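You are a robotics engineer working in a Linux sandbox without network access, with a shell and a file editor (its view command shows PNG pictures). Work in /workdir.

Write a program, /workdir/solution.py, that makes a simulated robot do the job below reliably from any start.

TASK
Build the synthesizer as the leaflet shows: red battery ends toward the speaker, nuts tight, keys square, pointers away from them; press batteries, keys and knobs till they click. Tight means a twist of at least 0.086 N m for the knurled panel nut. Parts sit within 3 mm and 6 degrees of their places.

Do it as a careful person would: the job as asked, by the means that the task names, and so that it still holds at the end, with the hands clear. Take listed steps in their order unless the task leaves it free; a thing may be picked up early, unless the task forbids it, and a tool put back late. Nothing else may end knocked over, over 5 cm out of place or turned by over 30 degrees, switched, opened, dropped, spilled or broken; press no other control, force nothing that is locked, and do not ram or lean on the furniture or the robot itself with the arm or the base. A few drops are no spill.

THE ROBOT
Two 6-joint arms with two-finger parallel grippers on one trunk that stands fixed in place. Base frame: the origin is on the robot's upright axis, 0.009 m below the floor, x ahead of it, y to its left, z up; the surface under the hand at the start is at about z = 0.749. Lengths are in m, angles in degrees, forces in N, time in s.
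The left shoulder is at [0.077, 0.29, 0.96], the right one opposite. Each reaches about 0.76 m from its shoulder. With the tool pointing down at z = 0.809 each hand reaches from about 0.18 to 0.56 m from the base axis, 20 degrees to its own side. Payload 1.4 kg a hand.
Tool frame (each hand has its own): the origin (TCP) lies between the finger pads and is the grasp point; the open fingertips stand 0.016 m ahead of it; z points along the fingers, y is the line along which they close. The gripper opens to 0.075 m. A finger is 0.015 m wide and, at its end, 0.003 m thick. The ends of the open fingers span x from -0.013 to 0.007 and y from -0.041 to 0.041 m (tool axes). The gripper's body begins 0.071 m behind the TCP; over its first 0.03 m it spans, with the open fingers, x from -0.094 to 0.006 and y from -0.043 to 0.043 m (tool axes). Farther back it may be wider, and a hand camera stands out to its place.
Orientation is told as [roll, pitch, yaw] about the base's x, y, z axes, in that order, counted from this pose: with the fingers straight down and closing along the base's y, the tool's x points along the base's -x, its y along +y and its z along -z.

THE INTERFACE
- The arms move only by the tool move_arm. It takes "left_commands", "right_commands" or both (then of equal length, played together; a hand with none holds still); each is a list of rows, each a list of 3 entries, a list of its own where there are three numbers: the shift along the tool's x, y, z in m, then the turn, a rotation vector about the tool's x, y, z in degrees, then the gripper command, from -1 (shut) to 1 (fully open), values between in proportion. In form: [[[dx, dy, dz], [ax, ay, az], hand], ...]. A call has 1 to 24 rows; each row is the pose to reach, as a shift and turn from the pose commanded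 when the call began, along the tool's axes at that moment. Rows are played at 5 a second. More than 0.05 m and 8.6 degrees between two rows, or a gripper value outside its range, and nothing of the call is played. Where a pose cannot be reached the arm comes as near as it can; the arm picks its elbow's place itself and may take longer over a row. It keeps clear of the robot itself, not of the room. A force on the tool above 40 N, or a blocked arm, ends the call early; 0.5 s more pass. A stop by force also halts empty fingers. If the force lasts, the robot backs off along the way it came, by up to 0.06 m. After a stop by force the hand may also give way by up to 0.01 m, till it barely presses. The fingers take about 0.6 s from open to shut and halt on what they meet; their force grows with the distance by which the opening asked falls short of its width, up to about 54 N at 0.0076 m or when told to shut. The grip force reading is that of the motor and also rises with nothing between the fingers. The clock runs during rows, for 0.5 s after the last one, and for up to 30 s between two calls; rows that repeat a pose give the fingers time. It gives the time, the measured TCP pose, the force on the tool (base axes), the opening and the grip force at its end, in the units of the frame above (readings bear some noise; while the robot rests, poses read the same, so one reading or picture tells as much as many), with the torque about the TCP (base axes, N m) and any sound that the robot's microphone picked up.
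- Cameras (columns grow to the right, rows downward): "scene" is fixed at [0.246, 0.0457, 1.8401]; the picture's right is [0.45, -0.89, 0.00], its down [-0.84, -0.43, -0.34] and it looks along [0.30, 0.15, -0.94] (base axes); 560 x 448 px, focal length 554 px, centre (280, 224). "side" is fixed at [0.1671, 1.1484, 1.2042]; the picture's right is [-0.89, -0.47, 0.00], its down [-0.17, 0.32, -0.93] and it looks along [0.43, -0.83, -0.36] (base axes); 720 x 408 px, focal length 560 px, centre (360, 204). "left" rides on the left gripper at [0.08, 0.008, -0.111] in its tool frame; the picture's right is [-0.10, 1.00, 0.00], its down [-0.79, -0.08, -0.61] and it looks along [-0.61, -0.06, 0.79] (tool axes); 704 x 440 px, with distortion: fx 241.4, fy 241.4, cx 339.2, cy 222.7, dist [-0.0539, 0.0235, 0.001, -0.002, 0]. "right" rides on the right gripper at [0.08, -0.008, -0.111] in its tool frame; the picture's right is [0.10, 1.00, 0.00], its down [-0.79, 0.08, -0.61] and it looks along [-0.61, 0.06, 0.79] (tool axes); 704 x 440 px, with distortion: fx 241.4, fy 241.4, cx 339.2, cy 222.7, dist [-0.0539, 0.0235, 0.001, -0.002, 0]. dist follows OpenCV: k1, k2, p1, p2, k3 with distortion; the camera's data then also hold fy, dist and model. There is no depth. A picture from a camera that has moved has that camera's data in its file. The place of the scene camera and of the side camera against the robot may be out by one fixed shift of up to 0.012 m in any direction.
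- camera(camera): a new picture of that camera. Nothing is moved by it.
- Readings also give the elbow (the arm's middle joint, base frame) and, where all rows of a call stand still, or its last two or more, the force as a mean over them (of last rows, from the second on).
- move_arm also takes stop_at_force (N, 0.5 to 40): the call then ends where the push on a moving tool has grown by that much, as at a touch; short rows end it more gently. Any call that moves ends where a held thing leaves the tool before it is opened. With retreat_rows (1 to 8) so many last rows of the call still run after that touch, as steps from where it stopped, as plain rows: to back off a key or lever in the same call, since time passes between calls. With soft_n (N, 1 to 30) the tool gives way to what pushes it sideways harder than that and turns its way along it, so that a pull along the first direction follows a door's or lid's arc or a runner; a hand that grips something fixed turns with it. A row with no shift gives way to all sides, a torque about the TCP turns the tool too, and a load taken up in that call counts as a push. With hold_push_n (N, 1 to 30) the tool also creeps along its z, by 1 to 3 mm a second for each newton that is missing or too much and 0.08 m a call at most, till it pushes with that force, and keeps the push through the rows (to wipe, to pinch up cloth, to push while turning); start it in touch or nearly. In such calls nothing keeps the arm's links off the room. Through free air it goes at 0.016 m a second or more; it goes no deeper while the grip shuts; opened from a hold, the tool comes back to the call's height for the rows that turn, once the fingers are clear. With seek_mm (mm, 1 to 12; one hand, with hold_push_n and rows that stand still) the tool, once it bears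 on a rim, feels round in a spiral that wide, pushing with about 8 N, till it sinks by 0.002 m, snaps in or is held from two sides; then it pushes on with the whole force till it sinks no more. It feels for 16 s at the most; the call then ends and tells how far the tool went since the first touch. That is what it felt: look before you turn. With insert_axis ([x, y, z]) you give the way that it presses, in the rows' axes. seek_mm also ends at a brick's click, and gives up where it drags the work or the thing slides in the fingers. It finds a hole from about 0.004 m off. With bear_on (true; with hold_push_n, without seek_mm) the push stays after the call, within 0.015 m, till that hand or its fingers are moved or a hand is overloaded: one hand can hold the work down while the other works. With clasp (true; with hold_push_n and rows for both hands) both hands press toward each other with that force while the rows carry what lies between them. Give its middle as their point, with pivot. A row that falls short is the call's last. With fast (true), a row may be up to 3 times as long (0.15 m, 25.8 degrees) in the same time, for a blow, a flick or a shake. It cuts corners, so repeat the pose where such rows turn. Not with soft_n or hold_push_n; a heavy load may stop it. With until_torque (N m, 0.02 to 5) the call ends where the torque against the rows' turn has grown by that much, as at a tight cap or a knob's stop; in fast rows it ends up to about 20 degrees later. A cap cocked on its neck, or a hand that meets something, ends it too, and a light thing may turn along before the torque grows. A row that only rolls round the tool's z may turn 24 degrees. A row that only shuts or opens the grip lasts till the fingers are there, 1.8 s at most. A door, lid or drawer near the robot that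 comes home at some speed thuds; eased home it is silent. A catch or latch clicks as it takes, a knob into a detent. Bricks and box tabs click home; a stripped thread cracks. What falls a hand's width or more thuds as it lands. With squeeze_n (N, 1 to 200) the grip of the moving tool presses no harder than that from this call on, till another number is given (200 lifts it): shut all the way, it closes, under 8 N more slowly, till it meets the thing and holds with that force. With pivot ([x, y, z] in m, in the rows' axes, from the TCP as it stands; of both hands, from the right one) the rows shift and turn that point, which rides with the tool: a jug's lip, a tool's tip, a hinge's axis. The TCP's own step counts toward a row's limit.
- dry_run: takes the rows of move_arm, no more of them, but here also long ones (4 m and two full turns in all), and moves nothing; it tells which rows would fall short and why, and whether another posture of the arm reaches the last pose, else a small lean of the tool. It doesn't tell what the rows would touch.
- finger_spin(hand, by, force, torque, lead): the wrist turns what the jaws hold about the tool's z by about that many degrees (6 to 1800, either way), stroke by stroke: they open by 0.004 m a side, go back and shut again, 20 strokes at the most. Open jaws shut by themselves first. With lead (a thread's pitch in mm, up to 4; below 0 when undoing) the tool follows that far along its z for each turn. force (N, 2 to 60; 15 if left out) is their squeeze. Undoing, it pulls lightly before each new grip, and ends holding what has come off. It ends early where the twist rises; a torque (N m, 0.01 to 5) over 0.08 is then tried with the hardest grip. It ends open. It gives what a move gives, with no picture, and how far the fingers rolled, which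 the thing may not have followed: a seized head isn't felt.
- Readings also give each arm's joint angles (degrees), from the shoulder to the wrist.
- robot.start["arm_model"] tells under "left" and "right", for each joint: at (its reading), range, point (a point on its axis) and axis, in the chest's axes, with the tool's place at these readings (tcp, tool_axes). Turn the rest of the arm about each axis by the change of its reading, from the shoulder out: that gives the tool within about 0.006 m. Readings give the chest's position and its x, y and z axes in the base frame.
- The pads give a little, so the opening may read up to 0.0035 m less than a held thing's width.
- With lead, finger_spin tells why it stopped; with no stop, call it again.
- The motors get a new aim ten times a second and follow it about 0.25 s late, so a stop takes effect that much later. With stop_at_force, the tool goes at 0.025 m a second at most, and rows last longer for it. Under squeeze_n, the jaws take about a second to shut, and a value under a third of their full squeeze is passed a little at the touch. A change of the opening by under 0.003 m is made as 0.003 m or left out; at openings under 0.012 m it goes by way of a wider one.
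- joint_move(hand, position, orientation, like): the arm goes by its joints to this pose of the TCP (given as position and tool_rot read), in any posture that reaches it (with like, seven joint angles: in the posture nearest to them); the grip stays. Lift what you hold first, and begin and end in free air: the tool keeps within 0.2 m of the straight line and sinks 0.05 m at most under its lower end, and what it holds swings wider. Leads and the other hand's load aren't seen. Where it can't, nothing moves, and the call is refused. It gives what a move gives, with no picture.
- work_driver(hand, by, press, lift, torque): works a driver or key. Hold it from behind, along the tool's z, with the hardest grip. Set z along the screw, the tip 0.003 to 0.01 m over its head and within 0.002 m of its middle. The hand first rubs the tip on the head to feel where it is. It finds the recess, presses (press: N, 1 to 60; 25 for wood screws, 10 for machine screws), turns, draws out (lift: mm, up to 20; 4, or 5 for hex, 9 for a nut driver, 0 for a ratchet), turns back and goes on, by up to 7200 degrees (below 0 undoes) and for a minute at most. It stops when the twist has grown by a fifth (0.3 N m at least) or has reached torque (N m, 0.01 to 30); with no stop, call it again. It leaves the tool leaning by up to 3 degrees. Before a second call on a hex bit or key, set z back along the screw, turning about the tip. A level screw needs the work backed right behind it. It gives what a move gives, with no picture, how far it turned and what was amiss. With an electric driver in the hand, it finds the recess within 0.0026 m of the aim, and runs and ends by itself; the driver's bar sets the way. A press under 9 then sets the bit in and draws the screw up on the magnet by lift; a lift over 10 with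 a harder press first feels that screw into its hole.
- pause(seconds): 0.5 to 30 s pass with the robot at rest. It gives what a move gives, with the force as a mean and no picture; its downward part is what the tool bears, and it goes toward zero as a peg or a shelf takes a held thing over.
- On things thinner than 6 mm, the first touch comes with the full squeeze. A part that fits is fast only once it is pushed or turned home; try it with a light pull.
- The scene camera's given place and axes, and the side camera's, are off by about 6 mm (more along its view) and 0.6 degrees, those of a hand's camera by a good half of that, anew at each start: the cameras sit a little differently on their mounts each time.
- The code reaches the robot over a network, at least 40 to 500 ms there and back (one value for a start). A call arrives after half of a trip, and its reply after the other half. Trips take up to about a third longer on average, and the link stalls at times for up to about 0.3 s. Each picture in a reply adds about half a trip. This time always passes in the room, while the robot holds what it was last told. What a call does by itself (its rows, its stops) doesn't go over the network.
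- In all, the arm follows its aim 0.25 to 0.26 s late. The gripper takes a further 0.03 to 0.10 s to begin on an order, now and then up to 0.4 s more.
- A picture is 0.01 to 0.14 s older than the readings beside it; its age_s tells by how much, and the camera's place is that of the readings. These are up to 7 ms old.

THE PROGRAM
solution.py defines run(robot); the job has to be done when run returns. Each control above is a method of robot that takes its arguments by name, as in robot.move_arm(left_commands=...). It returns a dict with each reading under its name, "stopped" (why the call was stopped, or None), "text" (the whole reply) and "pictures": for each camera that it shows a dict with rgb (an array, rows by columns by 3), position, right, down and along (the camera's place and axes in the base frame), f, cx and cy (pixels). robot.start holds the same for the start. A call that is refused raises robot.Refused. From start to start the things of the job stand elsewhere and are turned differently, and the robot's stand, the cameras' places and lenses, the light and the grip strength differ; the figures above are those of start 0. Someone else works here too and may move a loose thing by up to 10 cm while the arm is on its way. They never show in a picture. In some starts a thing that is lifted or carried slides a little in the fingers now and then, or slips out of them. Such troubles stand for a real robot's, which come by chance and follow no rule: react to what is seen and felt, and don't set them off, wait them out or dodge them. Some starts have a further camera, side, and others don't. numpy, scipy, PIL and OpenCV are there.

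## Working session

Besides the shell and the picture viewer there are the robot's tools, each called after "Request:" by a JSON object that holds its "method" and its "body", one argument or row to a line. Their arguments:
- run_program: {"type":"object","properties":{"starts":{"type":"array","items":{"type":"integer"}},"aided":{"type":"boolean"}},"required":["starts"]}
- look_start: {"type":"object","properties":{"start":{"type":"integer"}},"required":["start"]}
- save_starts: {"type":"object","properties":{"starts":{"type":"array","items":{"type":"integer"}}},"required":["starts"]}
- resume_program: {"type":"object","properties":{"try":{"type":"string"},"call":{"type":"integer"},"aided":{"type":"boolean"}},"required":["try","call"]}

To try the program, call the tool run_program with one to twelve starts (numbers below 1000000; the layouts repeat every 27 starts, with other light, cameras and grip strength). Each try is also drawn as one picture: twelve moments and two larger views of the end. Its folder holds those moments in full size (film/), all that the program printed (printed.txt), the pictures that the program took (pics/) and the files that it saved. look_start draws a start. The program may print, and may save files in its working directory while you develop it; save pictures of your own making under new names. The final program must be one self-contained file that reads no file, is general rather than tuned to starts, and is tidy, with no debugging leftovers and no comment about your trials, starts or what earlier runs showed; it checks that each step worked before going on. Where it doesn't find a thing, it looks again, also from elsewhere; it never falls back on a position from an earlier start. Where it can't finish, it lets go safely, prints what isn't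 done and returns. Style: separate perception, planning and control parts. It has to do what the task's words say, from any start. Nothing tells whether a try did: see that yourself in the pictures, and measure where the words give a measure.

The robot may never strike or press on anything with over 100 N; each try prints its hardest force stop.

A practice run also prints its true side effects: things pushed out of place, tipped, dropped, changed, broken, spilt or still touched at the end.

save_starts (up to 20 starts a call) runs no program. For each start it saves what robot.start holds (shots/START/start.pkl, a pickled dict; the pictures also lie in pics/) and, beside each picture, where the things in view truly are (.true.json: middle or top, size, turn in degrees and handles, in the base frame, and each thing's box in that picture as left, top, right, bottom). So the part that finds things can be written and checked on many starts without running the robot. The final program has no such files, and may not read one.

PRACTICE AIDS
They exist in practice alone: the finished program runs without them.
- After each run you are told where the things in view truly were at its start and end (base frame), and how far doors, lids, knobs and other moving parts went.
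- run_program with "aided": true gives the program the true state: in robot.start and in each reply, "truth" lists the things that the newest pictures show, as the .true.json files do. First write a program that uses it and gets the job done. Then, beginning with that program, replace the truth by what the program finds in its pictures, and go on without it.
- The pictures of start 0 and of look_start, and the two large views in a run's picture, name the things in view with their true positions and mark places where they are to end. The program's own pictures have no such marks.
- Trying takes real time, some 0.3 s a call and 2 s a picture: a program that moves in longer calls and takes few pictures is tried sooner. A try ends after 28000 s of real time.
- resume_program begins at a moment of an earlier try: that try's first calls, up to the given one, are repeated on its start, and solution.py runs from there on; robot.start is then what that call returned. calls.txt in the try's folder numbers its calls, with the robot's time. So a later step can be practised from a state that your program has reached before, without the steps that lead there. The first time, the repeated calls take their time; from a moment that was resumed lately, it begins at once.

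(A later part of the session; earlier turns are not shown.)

```bash
cd /workdir && wc -l parts/*.py dev/*.py tools/* && cat parts/a_geometry.py parts/b_shapes.py
```

```text
   165 parts/a_geometry.py
   213 parts/b_shapes.py
   354 parts/c_track.py
   103 parts/d_scene.py
   240 parts/e_find.py
   216 parts/f_plan.py
   170 parts/g_control.py
   440 parts/h_job.py
    54 dev/aid.py
    16 dev/e1.py
    37 dev/e2.py
    56 dev/e3.py
    25 dev/e4.py
    67 dev/job.py
    51 dev/log.py
     7 tools/an1.py
    36 tools/bp0.py
    28 tools/cal0.py
     4 tools/crop.py
    20 tools/dith.py
    14 tools/fi0.py
    50 tools/fi1.py
    18 tools/find0.py
    12 tools/find1.py
    30 tools/ident.py
    20 tools/ident2.py
    29 tools/kin0.py
    15 tools/lag.py
     3 tools/lg.sh
    24 tools/lib.py
    12 tools/mont.py
    32 tools/pl0.py
    21 tools/plan0.py
    29 tools/replay.py
    39 tools/st.py
    31 tools/stack.py
    17 tools/surv.py
    20 tools/tray.py
     8 tools/truth.py
    31 tools/tune.py
  2757 total
"""Builds the synthesizer kit with two arms, guided by the hand cameras.

Parts of this file: geometry, shapes, perception, planning, control, the job.
Lengths are in mm and angles in degrees; poses are 4x4 matrices, and a twist
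is a small change of pose (three mm, three radians).
"""
import functools
import itertools
from collections import namedtuple

import cv2
import numpy as np
from numpy.linalg import inv, norm
from scipy.spatial import ConvexHull
from scipy.spatial.transform import Rotation

# =============================================================================
# Geometry
# =============================================================================

X, Y, Z = range(3)
UP = np.array([0.0, 0.0, 1.0])
FINGERS_DOWN = np.diag([-1.0, 1.0, -1.0, 1.0])


def pose(rotation, position=(0, 0, 0)):
    result = np.eye(4)
    result[:3, :3], result[:3, 3] = rotation, position
    return result


def shift(x=0.0, y=0.0, z=0.0):
    """A translation; arrays give a stack of them."""
    offset = np.stack(np.broadcast_arrays(x, y, z), -1)
    result = np.tile(np.eye(4), offset.shape[:-1] + (1, 1))
    result[..., :3, 3] = offset
    return result


def turn(axis, degrees):
    """A rotation about X, Y or Z; an array of angles gives a stack of them."""
    angle = np.radians(degrees)
    i, j = (axis + 1) % 3, (axis + 2) % 3
    result = np.tile(np.eye(4), np.shape(angle) + (1, 1))
    result[..., i, i] = result[..., j, j] = np.cos(angle)
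    result[..., j, i], result[..., i, j] = np.sin(angle), -np.sin(angle)
    return result


def combine(*stacks):
    """All products of one pose from each stack."""
    result = np.eye(4)[None]
    for stack in stacks:
        result = (result[:, None] @ np.reshape(stack, (1, -1, 4, 4))).reshape(-1, 4, 4)
    return result


def carry(frame, points):
    """Points given in a frame (or in each of a stack), in that frame's parent."""
    return np.atleast_2d(points) @ np.swapaxes(frame[..., :3, :3], -1, -2) + frame[..., None, :3, 3]


def unit(vectors):
    return vectors / np.maximum(norm(vectors, axis=-1, keepdims=True), 1e-12)


def moved(frame, twist):
    return frame @ pose(Rotation.from_rotvec(twist[3:]).as_matrix(), twist[:3])


def twist_between(first, second):
    change = inv(first) @ second
    return np.r_[change[:3, 3], Rotation.from_matrix(change[:3, :3]).as_rotvec()]


def adjoint(frame):
    """The matrix that takes a twist from a frame into its parent."""
    rotation, (x, y, z) = frame[:3, :3], frame[:3, 3]
    result = np.zeros((6, 6))
    result[:3, :3] = result[3:, 3:] = rotation
    result[:3, 3:] = np.array([[0, -z, y], [z, 0, -x], [-y, x, 0]]) @ rotation
    return result


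def doubt(mm, degrees, frame=np.eye(4)):
    """Covariance of a frame's own twist, from deviations along its parent's axes."""
    axes = adjoint(pose(frame[:3, :3].T))
    return axes @ np.diag(np.r_[np.ones(3) * mm, np.radians(np.ones(3) * degrees)] ** 2) @ axes.T


def heading(vector):
    return np.degrees(np.arctan2(vector[..., Y], vector[..., X]))


def lean(frame):
    """Angle between a frame's z and its parent's."""
    return np.degrees(np.arccos(np.clip(frame[..., Z, Z], -1, 1)))


def wrapped(degrees, period=360):
    return (degrees + period / 2) % period - period / 2


def aligned(frame, own, wanted):
    """The frame turned in place, the shortest way, so that direction own becomes wanted."""
    rotation = Rotation.align_vectors([wanted], [own])[0].as_matrix()
    return pose(rotation @ frame[:3, :3], frame[:3, 3])


def apart(first, second, reach):
    """How far apart two poses lie, seen from above, at that distance along their x."""
    ends = [[-reach, 0, 0], [reach, 0, 0]]
    return norm((carry(first, ends) - carry(second, ends))[..., :2], axis=-1).max(-1)


def flat_under(frame):
    """The level pose at height zero with the frame's place and heading."""
    return shift(*frame[:2, 3]) @ turn(Z, heading(frame[:3, X]))


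SHOULDERS = {"left": np.array([60.0, 300.0, 960.0]), "right": np.array([60.0, -300.0, 960.0])}
JOINT_AXES = (Z, Y, Y, Y, X, Z)
LINKS = np.array([[0, 0, 0], [20, 0, 0], [0, 0, 264], [-60, 0, 245], [0, 0, 74], [0, 0, 0], [44, 0, 166.3]])
LINK_MASSES = np.array([0, 1.5, 1.0, 0.45, 0.4, 0.7])
LINK_CENTRES = np.array([[0, 0, 0], [0, 0, 130], [-50, 0, 120], [0, 0, 60], [0, 0, 20], [0, 0, 70]])


def joint_frames(side, joints):
    """The frames of the six joints and, last, of the tool."""
    frame, frames = shift(*SHOULDERS[side]), []
    for link, axis, angle in zip(shift(*LINKS.T), JOINT_AXES + (Z,), [*joints, 0]):
        frame = frame @ link @ turn(axis, angle)
        frames.append(frame)
    return np.array(frames)


def joint_twists(frames):
    """Columns: the twist in the base frame for one radian of each joint."""
    axes = frames[range(6), :3, JOINT_AXES]
    return np.c_[np.cross(frames[:6, :3, 3], axes), axes].T


def gravity_torques(frames):
    """What the arm's own weight does to each joint, in N m."""
    weights = -9.81 * LINK_MASSES[:, None] * UP
    wrenches = np.c_[weights, np.cross(carry(frames[:6], LINK_CENTRES[:, None])[:, 0], weights)]
    return (joint_twists(frames).T * np.cumsum(wrenches[::-1], 0)[::-1]).sum(1) / 1000


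def solve_joints(side, tool):
    """Joint angles for a tool pose or a stack of them; NaN where out of reach."""
    wrist = carry(tool, -LINKS[6])[..., 0, :] - SHOULDERS[side]
    swing = heading(wrist)
    local = turn(Z, -swing) @ tool
    pitch = np.arctan2(local[..., X, Z], local[..., Z, Z]) % (2 * np.pi)
    out = norm(wrist[..., :2], axis=-1) - LINKS[1, X] - LINKS[4, Z] * np.sin(pitch)
    up = wrist[..., Z] - LINKS[4, Z] * np.cos(pitch)
    upper, fore = norm(LINKS[2]), norm(LINKS[3])
    cosine = (out ** 2 + up ** 2 - upper ** 2 - fore ** 2) / (2 * upper * fore)
    bend = np.arccos(np.where(abs(cosine) <= 1, cosine, np.nan))
    shoulder = np.arctan2(out, up) - np.arctan2(fore * np.sin(bend), upper + fore * cosine)
    elbow = bend + np.arctan2(-LINKS[3, X], LINKS[3, Z])
    sideways = -np.arcsin(np.clip(local[..., Y, Z], -1, 1))
    roll = np.arctan2(local[..., Y, X], local[..., Y, Y])
    return np.degrees(np.stack([np.radians(swing), shoulder, elbow, pitch - shoulder - elbow, sideways, roll], -1))
# =============================================================================
# Shapes: the kit, the trays and the gripper as sets of convex solids
# =============================================================================

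COLOURS = {
    "wood": (120, 78, 60), "black": (45, 45, 48), "white": (235, 235, 230), "red": (200, 58, 50),
    "yellow": (215, 190, 45), "green": (65, 145, 76), "blue": (55, 90, 185), "teal": (72, 168, 133),
    "slate": (60, 60, 66), "pale": (190, 190, 185), "pine": (225, 200, 160), "felt": (120, 115, 112),
    "rubber": (20, 20, 20), None: (np.nan,) * 3}


class Solid:
    """The convex hull of points. Its silhouette shows in pictures, with creases also its sharp edges."""

    def __init__(self, points, colour=None, creases=False, weight=1.0):
        self.points = np.array(points, float)
        self.colour = colour
        hull = ConvexHull(self.points)
        planes = hull.equations
        self.planes = planes[np.unique(planes.round(3) + 0.0, axis=0, return_index=True)[1]]
        pairs = np.c_[np.repeat(np.arange(len(planes)), 3), hull.neighbors.ravel()]
        corners = np.stack([np.roll(hull.simplices, k, 1) for k in (-1, -2)], -1).reshape(-1, 2)
        cosine = planes[pairs, :3].prod(1).sum(1)
        keep = (pairs[:, 0] < pairs[:, 1]) & (cosine < 0.9999) & (weight > 0)
        if np.ptp(self.points[:, Z]) < 0.4:
            keep &= (planes[pairs, Z] > 0.99).any(1)
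            creases = True
        self.edges, self.sides = self.points[corners[keep]], planes[pairs[keep]]
        self.sharp = (cosine[keep] < 0.6) & creases
        self.weights = np.full(keep.sum(), weight)

    def hit(self, eye, rays):
        """How many ray lengths from the eye each ray enters; inf where it misses."""
        slope = rays @ self.planes[:, :3].T + 1e-12
        reach = -(self.planes[:, :3] @ eye + self.planes[:, 3]) / slope
        enter = np.where(slope < 0, reach, -np.inf).max(1)
        leave = np.where(slope > 0, reach, np.inf).min(1)
        return np.where((enter > 0) & (enter < leave), enter, np.inf)


def in_bounds(points, cloud, margin):
    return ((points > cloud.min(0) - margin) & (points < cloud.max(0) + margin)).all(1)


class Shape:
    def __init__(self, solids):
        self.solids = solids
        self.points, self.edges, self.sides, self.sharp, self.weights = (
            np.concatenate([getattr(solid, field) for solid in solids])
            for field in ("points", "edges", "sides", "sharp", "weights"))
        self.centres = np.array([solid.points.mean(0) for solid in solids])
        self.radii = np.array([norm(s.points - c, axis=1).max() for s, c in zip(solids, self.centres)])
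        self.radius = norm(self.points, axis=1).max()

    def cast(self, eye, rays, depth, colour):
        """Enters into depth and colour where this shape is the nearest that the rays meet."""
        towards = self.centres - eye
        near = (towards @ unit(rays).T) ** 2 > ((towards ** 2).sum(1) - self.radii ** 2)[:, None]
        for index in np.flatnonzero(near.any(1)):
            which = np.flatnonzero(near[index])
            reach = self.solids[index].hit(eye, rays[which])
            nearer = reach < depth[which]
            depth[which[nearer]] = reach[nearer]
            colour[which[nearer]] = COLOURS[self.solids[index].colour]

    def distance(self, points, most):
        """About how far each point lies outside the shape, up to most; below zero inside it."""
        result = np.full(len(points), float(most))
        near = np.flatnonzero(in_bounds(points, self.points, most))
        nearby = points[near]
        for solid in self.solids if len(near) else []:
            which = near[in_bounds(nearby, solid.points, most)]
            result[which] = np.minimum(result[which], (points[which] @ solid.planes[:, :3].T + solid.planes[:, 3]).max(1))
        return result


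def block(x, y, length, width, bottom, top, colour=None, bevel=0.0, **style):
    half = np.array([length, width, top - bottom]) / 2
    corners = np.array(list(itertools.product((-1, 1), repeat=3)))
    points = np.vstack([corners * (half - bevel * (1 - axis)) for axis in np.eye(3)])
    return Solid(points + [x, y, (top + bottom) / 2], colour, **style)


def lathe(x, y, profile, colour=None, facets=20, **style):
    """An upright round solid from (radius, height) pairs."""
    circle = turn(Z, np.arange(facets) * 360 / facets)[:, :3, X] * 1.008
    return Solid(np.vstack([circle * radius + [x, y, z] for radius, z in profile]), colour, **style)


def drum(x, y, radius, bottom, top, colour=None, **style):
    return lathe(x, y, [(radius, bottom), (radius, top)], colour, **style)


STUDS = (-118, 118)
HOLDERS = (-70, -8)
SPEAKER_RING = 68
KEY_PLACES = [(x, -14) for x in (-80, -40, 0, 40, 80)]
KNOB_PLACES = {"red": (-60, 13), "yellow": (-20, 13), "green": (20, 13), "blue": (60, 13)}
TRAY_SIZE, TRAY_HEIGHT = (274, 260), 8
BOARD_REST, PANEL_REST = (47, 0, 20), (95, 0, 18)

# Where the parts belong in the plinth's frame, in the leaflet's order.
SEATS = [*shift(HOLDERS, 0, 28.7), shift(SPEAKER_RING, 0, 28.2), shift(z=42.3), shift(z=51.7), *shift(STUDS, 0, 61.2),
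         *(shift(x, y, 63.2) for x, y in [*KNOB_PLACES.values(), *KEY_PLACES])]
SYMMETRIES = {"battery": turn(X, range(-30, 31, 10)), "speaker": turn(Z, range(0, 360, 15)),
              "nut": turn(Z, range(0, 360, 15)), "key": turn(Z, range(0, 360, 90))}
# Heights over a seat: at which a part touches nothing yet, and below which it has entered.
CLEAR_OF_SEAT = {"battery": 16, "speaker": 12, "board": 28, "panel": 20, "nut": 16, "knob": 17, "key": 15}
SUNK_IN = {"battery": 7.5, "speaker": 3, "board": 5, "panel": 5.5, "nut": 7.5, "knob": 7.5, "key": 6}
CLICKING = ("battery", "knob", "key")
NUT_PITCH, NUT_TRAVEL, NUT_TWIST, STROKE = 0.7, 5, 0.15, 94


def plinth_shape():
    solids = [block(0, 0, 260, 79.5, 0.5, 18, "wood", bevel=2, weight=0.5),
              drum(SPEAKER_RING, 0, 14.9, 18, 22.3, "black"), drum(SPEAKER_RING, 0, 12.4, 22.3, 22.35, weight=0.3)]
    for x in STUDS:
        solids += [drum(x, 0, 5.4, 18, 41.5, facets=6), lathe(x, 0, [(2.35, 41.5), (2.35, 64.3), (1.3, 65.3)])]
    for x in HOLDERS:
        solids += [block(x, -25, 55.6, 14.5, 18, 18.1, "white"), block(x - 19.2, -25, 9.4, 2.4, 18, 18.2, "black"),
                   block(x + 19.2, -25, 9.4, 2.4, 18, 18.2, "red"), block(x + 19.2, -25, 2.4, 9.4, 18, 18.2, "red"),
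                   block(x, 0, 55.6, 16.8, 18, 20.4, "black")]
        solids += [block(x + along, y, 5.8, 2.7, 18, 29.3, "black") for along in (-17, 17) for y in (-9.1, 9.1)]
        solids += [block(x + along, 0, 2.5, 9.3, 18, 32.3) for along in (-27.6, 27.6)]
    return Shape(solids)


def board_shape():
    solids = [block(0, 0, 251.8, 57.6, 0, 1.8, "green", weight=0.6)]
    for x in STUDS:
        solids += [drum(x, 0, 5.9, 1.8, 9.3, creases=True), drum(x, 0, 2.8, 9.3, 9.35)]
    for x, y in KEY_PLACES:
        solids += [block(x, y, 13.6, 13.6, 1.8, 9, "black"), lathe(x, y, [(3, 9), (3, 22.1), (1.5, 23.6)], "pale")]
    for x, y in KNOB_PLACES.values():
        solids += [block(x, y, 12.5, 12.5, 1.8, 8.8, "blue"), lathe(x, y, [(2.75, 8.8), (2.75, 23), (1.5, 24.4)])]
    return Shape(solids)


def panel_shape():
    solids = [block(0, 0, 251.7, 57.6, 0, 3, "slate", weight=0.6)]
    solids += [drum(x, 0, 2.75, 3, 3.05) for x in STUDS] + [drum(x, y, 3.95, 3, 3.05) for x, y in KEY_PLACES]
    for colour, (x, y) in KNOB_PLACES.items():
        solids += [drum(x, y, 12.8, 3, 3.03, colour), drum(x, y, 9.5, 3, 3.06, "slate"), drum(x, y, 3.95, 3, 3.1)]
    return Shape(solids)


def battery_shape():
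    """It lies along x, the red end ahead."""
    standing = [drum(0, 0, 7.1, -25, 12.3, "teal"), lathe(0, 0, [(7.1, 12.3), (7.1, 22.8), (6, 23.8)], "red")]
    return Shape([Solid(carry(turn(Y, 90), solid.points), solid.colour) for solid in standing])


def speaker_shape():
    return Shape([drum(0, 0, 11, -10, 1), drum(0, 0, 20, 1, 10), drum(0, 0, 17.5, 10, 10.05, "black")])


def nut_shape():
    return Shape([drum(0, 0, 5, -6.5, -2.2), drum(0, 0, 8.2, -2.2, 6.5, creases=True), drum(0, 0, 2.4, 6.5, 6.55)])


def key_shape():
    lower, upper = block(0, 0, 17.5, 17.5, -6.5, -4.5, bevel=0.6), block(0, 0, 16.2, 16.2, 4.5, 6.5, bevel=0.6)
    return Shape([Solid(np.vstack([lower.points, upper.points]), "white")])


def knob_shape(colour):
    """The body, and on it the pointer along y."""
    return Shape([lathe(0, 0, [(8.9, -8), (8.5, 8.3)], colour),
                  block(0, 4.4, 3, 7.8, 8.3, 8.4, "black" if colour == "yellow" else "white", weight=2)])


def tray_shape(side):
    (length, width), floor = TRAY_SIZE, TRAY_HEIGHT
    solids = [block(0, 0, length, width, 0, floor, creases=True, weight=0.3),
              block(0, 0, length - 10, width - 10, floor, floor + 0.05, "felt", weight=0.3)]
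    x, _, top = BOARD_REST if side == "left" else PANEL_REST
    solids += [block(x, y, 40, 8, floor, top, "pine", weight=0.5) for y in (-75, 75)]
    if side == "left":
        solids += [drum(-62, -90, 17, floor, 12, "pine", weight=0.5), drum(-62, -90, 12, 12, 12.05, weight=0.5)]
        for y in (78, -7):
            solids += [block(-87.5, y, 12.5, 44, floor, 12, "pine", weight=0.5)]
            solids += [block(-87.5 + a, y + b, 3, 6, floor, 20, "pine", weight=0.3) for a in (-9, 9) for b in (-17, 17)]
    return Shape(solids)


# A finger from tip to root: z, front x, back x, inner y and outer y from the pad's plane.
FINGER = np.array([[14, 5.6, -5, 0, 2.7], [-12, 5.3, -27.8, 0.5, 7.5],
                   [-51.4, 5.9, -65, 3.9, 23.1], [-66, 5.7, -65, 2.8, 23.6]])
FINGERTIP = 14.5


@functools.cache
def finger_shape(opening):
    def section(index, sign):
        z, front, back, inner, outer = FINGER[index]
        return [(x, sign * (opening / 2 + y), z)
                for x, y in ((front, inner), (back, inner), (front, outer), (back, 0.7 * outer))]
    solids = [Solid(section(k, sign) + section(k + 1, sign), "rubber", weight=k < 2)
              for sign in (-1, 1) for k in range(3)]
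    return Shape(solids + [block(-44, 0, 100, 100, -95, -64, "rubber", weight=0),
                           drum(-44, 0, 35, -260, -95, "rubber", facets=8, weight=0)])


def hand_points(openings):
    """Points all over the gripper and its camera for each opening, and the room that each point should keep."""
    heights = np.array([FINGERTIP, 12, 9, 5, 0, -6, -13, -22, -33, -46])
    front, back, inner, outer = (np.interp(-heights, -FINGER[:, 0], column) for column in FINGER.T[1:])
    edges = ((front, inner), (back, inner), (front, outer), (back, 0.7 * outer), ((front + back) / 2, 0.9 * outer))
    finger = np.vstack([np.c_[x, y, heights] for x, y in edges]) + np.multiply.outer(openings, [[0, 0.5, 0]])
    rest = np.array([*itertools.product((-94, -65, 6), (-43, 0, 43), [-71]), (55, 0, -118),
                     *itertools.product((74, 102), (-20, 0, 20), [-108])])
    points = np.concatenate([finger, finger * [1, -1, 1], np.broadcast_to(rest, finger.shape[:-2] + rest.shape)], -2)
    return points, 0.03 * (FINGERTIP - points[..., Z])
```

```bash
cd /workdir && cat parts/c_track.py
```

```text
# =============================================================================
# Perception 1: fitting a shape's edges to a picture
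# =============================================================================

class Picture:
    """A camera's picture and its lens. Points are given in the camera's frame."""

    def __init__(self, data):
        self.rgb = data["rgb"]
        self.size = np.array(self.rgb.shape[1::-1])
        self.focal, self.centre = data["f"], np.array([data["cx"], data["cy"]])
        self.distortion = np.array(data.get("dist", np.zeros(5)), float)
        axes = Rotation.from_matrix(np.transpose([data["right"], data["down"], data["along"]]))
        self.reported = pose(axes.as_matrix(), np.multiply(data["position"], 1000))
        self.covered = np.zeros(self.rgb.shape[:2], np.uint8)
        self.smooth = cv2.GaussianBlur(self.rgb.astype(np.float32), (0, 0), 0.7)
        self.blurs = {}

    def project(self, points):
        x, y = np.moveaxis(points[..., :2] / np.maximum(points[..., 2:], 1), -1, 0)
        k1, k2, p1, p2, k3 = self.distortion
        r = np.minimum(x * x + y * y, 6)
        gain = 1 + r * (k1 + r * (k2 + r * k3)) + np.clip(2 * (p1 * y + p2 * x), -0.1, 0.1)
        return np.stack([x * gain + p2 * r, y * gain + p1 * r], -1) * self.focal + self.centre

    def rays(self, pixels):
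        flat = (np.reshape(pixels, (-1, 1, 2)) - self.centre) / self.focal
        return np.c_[cv2.undistortPoints(flat, np.eye(3), self.distortion)[:, 0], np.ones(len(flat))]

    def sample(self, pixels, image=None):
        """Colours at a two-dimensional array of pixel positions."""
        return cv2.remap(self.smooth if image is None else image, pixels.astype(np.float32), None,
                         cv2.INTER_LINEAR, borderMode=cv2.BORDER_REPLICATE)

    def log_blur(self, pixels):
        if pixels not in self.blurs:
            self.blurs[pixels] = cv2.GaussianBlur(cv2.log(self.smooth + 25), (0, 0), pixels)
        return self.blurs[pixels]

    def shows(self, points):
        pixels = self.project(points)
        inside = (points[..., Z] > 20) & (pixels > 3).all(-1) & (pixels < self.size - 4).all(-1)
        column, row = pixels[inside].astype(int).T
        inside[inside] = self.covered[row, column] == 0
        return inside

    def cover(self, shape, view):
        """Marks where the camera's own gripper hides the view."""
        for solid in shape.solids:
            points = carry(view, solid.points)
            if points[:, Z].min() > 5:
                between = (points[:, None] + points[None]).reshape(-1, 3) / 2
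                cv2.fillConvexPoly(self.covered, cv2.convexHull(self.project(between).round().astype(np.int32)), 1)
        self.covered[int(0.7 * self.size[1]):] = 1
        self.covered = cv2.dilate(self.covered, np.ones((5, 5), np.uint8))


def trace(placed, rays):
    """Depth and colour that rays from the camera meet among (shape, view) pairs."""
    depth, colour = np.full(len(rays), np.inf), np.full((len(rays), 3), np.nan)
    directions = unit(rays)
    for shape, view in placed:
        middle = view[:3, 3]
        if (directions @ middle).max() ** 2 > middle @ middle - shape.radius ** 2:
            shape.cast(-middle @ view[:3, :3], rays @ view[:3, :3], depth, colour)
    return depth, colour


class Outline:
    """Points on those edges of a shape that a picture should show, view being its pose in the camera."""
    FEWEST = 8

    def __init__(self, picture, shape, view, others, spacing):
        self.picture = picture
        first, second = (shape.sides @ inv(view)[:, 3] > 0).T
        shown = (first != second) | (first & second & shape.sharp)
        edges = shape.edges[shown]
        ends = np.clip(picture.project(carry(view, edges)), -300, 1000)
        counts = norm(ends[:, 0] - ends[:, 1], axis=1) * shape.weights[shown] / spacing
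        run = np.r_[0, np.cumsum(counts)]
        marks = np.arange(0.5, run[-1])
        index = np.searchsorted(run, marks) - 1
        along = edges[index, 1] - edges[index, 0]
        self.points = edges[index, 0] + along * ((marks - run[index]) / counts[index])[:, None]
        self.along, self.contrast = unit(along), np.zeros_like(along)
        self.keep(picture.shows(carry(view, self.points)))
        if len(self.points):
            self.drop_hidden(view, [(shape, view)] + others)
        self.share = len(self.points) / max(len(marks), 1)
        self.usable = len(self.points) >= self.FEWEST

    def keep(self, which):
        self.points, self.along, self.contrast = self.points[which], self.along[which], self.contrast[which]

    def drop_hidden(self, view, placed):
        """Also notes which way the colour should change across each edge, where that is known."""
        pixels, normals = self.in_picture(view)
        beside = self.picture.rays([pixels - 0.8 * normals, pixels + 0.8 * normals])
        depth, colour = trace(placed, np.vstack([carry(view, self.points), beside]))
        _, before, after = np.split(colour, 3)
        dark_before, dark_after = (side[:, 0] == COLOURS["rubber"][0] for side in (before, after))
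        change = np.nan_to_num(after - before) + 200.0 * (dark_before * 1 - dark_after)[:, None]
        hue = change - 0.8 * change.mean(1, keepdims=True)
        change = np.where(norm(hue, axis=1, keepdims=True) > 55, hue, change)
        self.contrast = unit(change) * (norm(change, axis=1, keepdims=True) > 50)
        self.keep((depth[:len(pixels)] > 0.997) & ~(dark_before & dark_after))

    def in_picture(self, view):
        pixels, ahead = self.picture.project(carry(view, [self.points, self.points + 0.1 * self.along]))
        return pixels, unit(ahead - pixels)[:, ::-1] * [1, -1]

    def motion(self, view, directions):
        """How far each point moves along a direction in the picture, for each part of a twist."""
        points = carry(view, self.points)
        pull = np.c_[directions, -(directions * points[:, :2]).sum(1) / points[:, Z]]
        pull = pull * self.picture.focal / points[:, 2:] @ view[:3, :3]
        return np.c_[pull, np.cross(self.points, pull)]

    def match(self, view, span):
        """The likeliest edge within span pixels of each point: its place, normal and strength."""
        pixels, normals = self.in_picture(view)
        steps = np.arange(-span - 1.5, span + 1.6, 0.5)
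        line = pixels[:, None] + normals[:, None] * steps[:, None]
        profile = sum(self.picture.sample(line + normals[:, None, ::-1] * [k, -k]) for k in (-1, 0, 1)) / 3
        change = profile[:, 2:] - profile[:, :-2]
        slope = norm(change, axis=2)
        middle, steps = slope[:, 1:-1], steps[2:-2]
        peak = (middle >= slope[:, 2:]) & (middle > slope[:, :-2]) & (middle > 4)
        peak &= (change[:, 1:-1] * self.contrast[:, None]).sum(2) >= 0.3 * middle * self.contrast.any(1)[:, None]
        relative = (middle / (profile[:, 2:-2].mean(2) + 25)) ** 2
        strength = peak * relative / (relative + 0.01)
        best = (strength * np.exp(-0.85 * (steps / span) ** 2)).argmax(1)
        rows = np.arange(len(best))
        low, top, high = (slope[rows, best + k] for k in range(3))
        offset = steps[best] + 0.25 * np.clip((low - high) / np.minimum(low - 2 * top + high, -1e-6), -1, 1)
        return pixels + normals * offset[:, None], normals, strength[rows, best]


def likeness(picture, shape, view, others):
    """The share of a shape's visible area that has about the hue it should have."""
    grid = np.mgrid[-1:1:13j, -1:1:13j, :1].reshape(3, -1).T
    rays = view[:3, 3] + 0.8 * shape.radius * grid
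    depth, colour = trace([(shape, view)], rays)
    shown = (depth < trace(others, rays)[0]) & picture.shows(rays)
    if not shown.any():
        return 0
    seen, wanted = np.log([picture.sample(picture.project(rays[None, shown]))[0] + 25, np.nan_to_num(colour[shown]) + 25])
    seen, wanted = seen - seen.mean(1, keepdims=True), wanted - wanted.mean(1, keepdims=True)
    along = (seen * unit(wanted)).sum(1)
    return np.where(norm(wanted, axis=1) < 0.2, norm(seen, axis=1) < 0.3,
                    (along > 0.85 * norm(seen, axis=1)) & (along > 0.3 * norm(wanted, axis=1))).mean()


Fit = namedtuple("Fit", "score view share information pull")


def refine(picture, shape, others, expected, spread, view):
    """Moves a view till the shape's edges lie on the picture's, held to the expected view by its spread."""
    spacing = np.clip(shape.radius * picture.focal / norm(view[:3, 3]) / 12, 1.2, 3)
    stiffness = inv(spread + doubt(0.3, 0.1))
    for spans in ((3.5, 2.5), (2, 2)):
        outline = Outline(picture, shape, view, others, spacing)
        if not outline.usable:
            return Fit(0, view, 0, None, None)
        trust = 12 / (1 + len(outline.points) / 40)
        for span in spans:
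            found, normals, strength = outline.match(view, span)
            motion = outline.motion(view, normals)
            for _ in range(3):
                miss = ((found - picture.project(carry(view, outline.points))) * normals).sum(1)
                weighted = motion.T * trust * strength / (1 + (miss / (0.4 * span)) ** 2) ** 2
                information, pull = weighted @ motion, weighted @ miss
                step = np.linalg.solve(information + stiffness, pull - stiffness @ twist_between(expected, view))
                view = moved(view, step)
    score = (strength * np.exp(-0.8 * miss ** 2)).mean()
    return Fit(score, view, outline.share, information, pull - information @ step)


def likely_views(picture, shape, others, expected, spread):
    """A coarse-to-fine random search for the few views, within the spread, that lie best on edges."""
    outline = Outline(picture, shape, expected, others, 2)
    if not outline.usable:
        return [expected]
    random = np.random.default_rng(len(outline.points))
    outline.keep(random.permutation(len(outline.points))[:160])
    pixels, normals = (a.astype(np.float32) for a in outline.in_picture(expected))
    root = np.linalg.cholesky(spread + doubt(0.1, 0.01))
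    motion = np.stack([outline.motion(expected, normals * 0 + axis) for axis in np.eye(2)], 1).reshape(-1, 6) @ root
    metric = motion.T @ motion / len(pixels)
    reach = np.sqrt(np.trace(metric))
    if reach < 1.5:
        return [expected]
    guesses = np.vstack([np.zeros(6), 1.3 * random.normal(size=(int(min(100 * reach, 1500)), 6))])
    known, contrast = outline.contrast.any(1), outline.contrast.astype(np.float32)
    for blur in np.repeat([b for b in (3.5, 2.4, 1.6) if b < reach / 4] + [1.0], 2):
        image = picture.log_blur(blur)
        places = pixels + (guesses @ motion.T).astype(np.float32).reshape(len(guesses), -1, 2)
        across = normals * np.float32(blur)
        change = picture.sample(places + across, image) - picture.sample(places - across, image)
        slope = np.where(known, np.einsum("ijk,jk->ij", change, contrast).clip(0),
                         np.sqrt(np.einsum("ijk,ijk->ij", change, change)))
        merit = (slope / (slope + 0.25)).mean(1) - 0.001 * (guesses ** 2).sum(1)
        best = guesses[np.argsort(-merit)[:int(np.clip(2 * reach, 8, 30))]]
        jitter = np.linalg.cholesky(inv(2 * np.eye(6) + 0.75 * metric / blur ** 2))
        guesses = np.vstack([best, np.repeat(best, 20, 0) + random.normal(size=(20 * len(best), 6)) @ jitter.T])
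    distinct = []
    for guess in best:
        if all((guess - other) @ metric @ (guess - other) > 6 for other in distinct):
            distinct.append(guess)
    return [moved(expected, root @ guess) for guess in distinct[:3]]


def locate(picture, shape, others, expected, spread):
    fits = [refine(picture, shape, others, expected, spread, view)
            for view in likely_views(picture, shape, others, expected, spread)]
    return max(fits, key=lambda fit: fit.score)


# =============================================================================
# Perception 2: one Kalman filter over the arms' errors and all poses
# =============================================================================

class Belief:
    """The joint covariance of members that each own some slots and can be corrected."""

    def __init__(self):
        self.covariance = np.zeros((0, 0))
        self.members = []

    def enrol(self, member, covariance):
        size = len(self.covariance)
        self.covariance = np.pad(self.covariance, (0, len(covariance)))
        self.covariance[size:, size:] = covariance
        self.members.append(member)
        return slice(size, size + len(covariance))

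    def fade(self, slots, memory, noise):
        """Keeps that share of the errors in these slots and adds fresh ones."""
        self.covariance[slots] *= np.reshape(memory, (-1, 1))
        self.covariance[:, slots] *= memory
        self.covariance[slots, slots] += noise

    def expect(self, camera, body):
        """A body's view in a camera, how it depends on the slots, and its spread."""
        place = body.pose
        sensitivity = adjoint(inv(place)) @ (body.sensitivity() - camera.sensitivity())
        return inv(camera.pose) @ place, sensitivity, sensitivity @ self.covariance @ sensitivity.T

    def surprise(self, camera, body, fit):
        """By how many standard deviations a fit differs from what was expected."""
        view, _, spread = self.expect(camera, body)
        push = np.linalg.solve(np.eye(6) + fit.information @ spread,
                               fit.information @ twist_between(view, fit.view) + fit.pull)
        return np.sqrt(push @ spread @ push)

    def fuse(self, camera, body, fit):
        total = np.zeros(len(self.covariance))
        for _ in range(3):
            view, sensitivity, spread = self.expect(camera, body)
            gain = self.covariance @ sensitivity.T @ inv(np.eye(6) + fit.information @ spread)
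            step = gain @ (fit.information @ (sensitivity @ total - twist_between(fit.view, view)) + fit.pull) - total
            for member in self.members:
                member.correct(step[member.slots])
            total += step
            if abs(step).max() < 1:
                break
        shrunk = self.covariance - gain @ fit.information @ (sensitivity @ self.covariance)
        self.covariance = (shrunk + shrunk.T) / 2


class Body:
    """A thing with a pose in its parent, which is an arm, another body or None."""

    def __init__(self, belief, name, shape=None):
        self.belief, self.name, self.shape = belief, name, shape
        self.kind = name.split()[-1]
        self.parent, self.local = None, np.eye(4)
        self.slots = belief.enrol(self, np.zeros((6, 6)))

    def put(self, parent, local, spread):
        self.parent, self.local = parent, local
        self.belief.fade(self.slots, 0, spread)
        return self

    def loosen(self, spread):
        self.belief.fade(self.slots, 1, spread)

    def correct(self, step):
        if step.any():
            self.local = moved(self.local, step)

    @property
    def pose(self):
        return self.local if self.parent is None else self.parent.pose @ self.local

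    def sensitivity(self):
        result = np.zeros((6, len(self.belief.covariance))) if self.parent is None else self.parent.sensitivity()
        result[:, self.slots] = adjoint(self.pose)
        return result


class ArmModel:
    """Where a tool truly is: the arm sits askew, and its joints are off their readings."""
    MOUNT_PITCH = -0.9
    OFFSET_DOUBT = (0.3, 0.4, 0.5, 2.2, 2, 2.5)
    SAG = np.array([0, 0.06, 0.05, 0.2, 0, 0])
    PLAY = np.array([0, 0, 0, 0.11, 0.17, 0])
    WANDER = np.array([0.13, 0.04, 0.04, 0.07, 0.1, 0.06])

    def __init__(self, belief, side):
        self.belief, self.side = belief, side
        self.mount = Body(belief, "mount").put(None, shift(*SHOULDERS[side]) @ turn(Y, self.MOUNT_PITCH),
                                               doubt((7, 4, 4), (0.3, 0.5, 0.4)))
        self.errors = np.zeros((2, 6))
        self.slots = belief.enrol(self, np.diag(np.r_[self.OFFSET_DOUBT, self.WANDER] ** 2))
        self.reading, self.opening = np.zeros(6), 0.0
        self.sag = self.frames = None
        self.read(self.reading, self.opening)

    def read(self, joints, opening):
        """New readings. The more the joints have moved, the less is known of their wander."""
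        travel = abs(joints - self.reading)
        memory = np.exp(-travel - travel.max() / 10)
        self.belief.fade(slice(self.slots.stop - 6, self.slots.stop), memory,
                         np.diag((1 - memory ** 2) * self.WANDER ** 2))
        self.errors[1] *= memory
        self.reading, self.opening, self.sag = joints, opening, self.sag_at(joints)
        self.correct(np.zeros(12))

    def sag_at(self, joints):
        torques = gravity_torques(joint_frames(self.side, joints))
        return self.SAG * torques + self.PLAY * np.tanh(torques / 0.05)

    def correct(self, step):
        self.errors += step.reshape(2, 6)
        self.frames = joint_frames(self.side, self.reading + self.errors.sum(0) + self.sag)

    @property
    def askew(self):
        return self.mount.pose @ shift(*-SHOULDERS[self.side])

    @property
    def pose(self):
        return self.askew @ self.frames[-1]

    def sensitivity(self):
        result = self.mount.sensitivity()
        result[:, self.slots] = np.tile(np.radians(joint_twists(self.askew @ self.frames)), 2)
        return result

    def reading_for(self, tool):
        """The joint readings at which the tool truly has this pose; roughly, for a stack of poses."""
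        joints = solve_joints(self.side, inv(self.askew) @ tool) - self.errors.sum(0)
        return joints - (self.sag_at(joints) if joints.ndim == 1 else self.sag)
```

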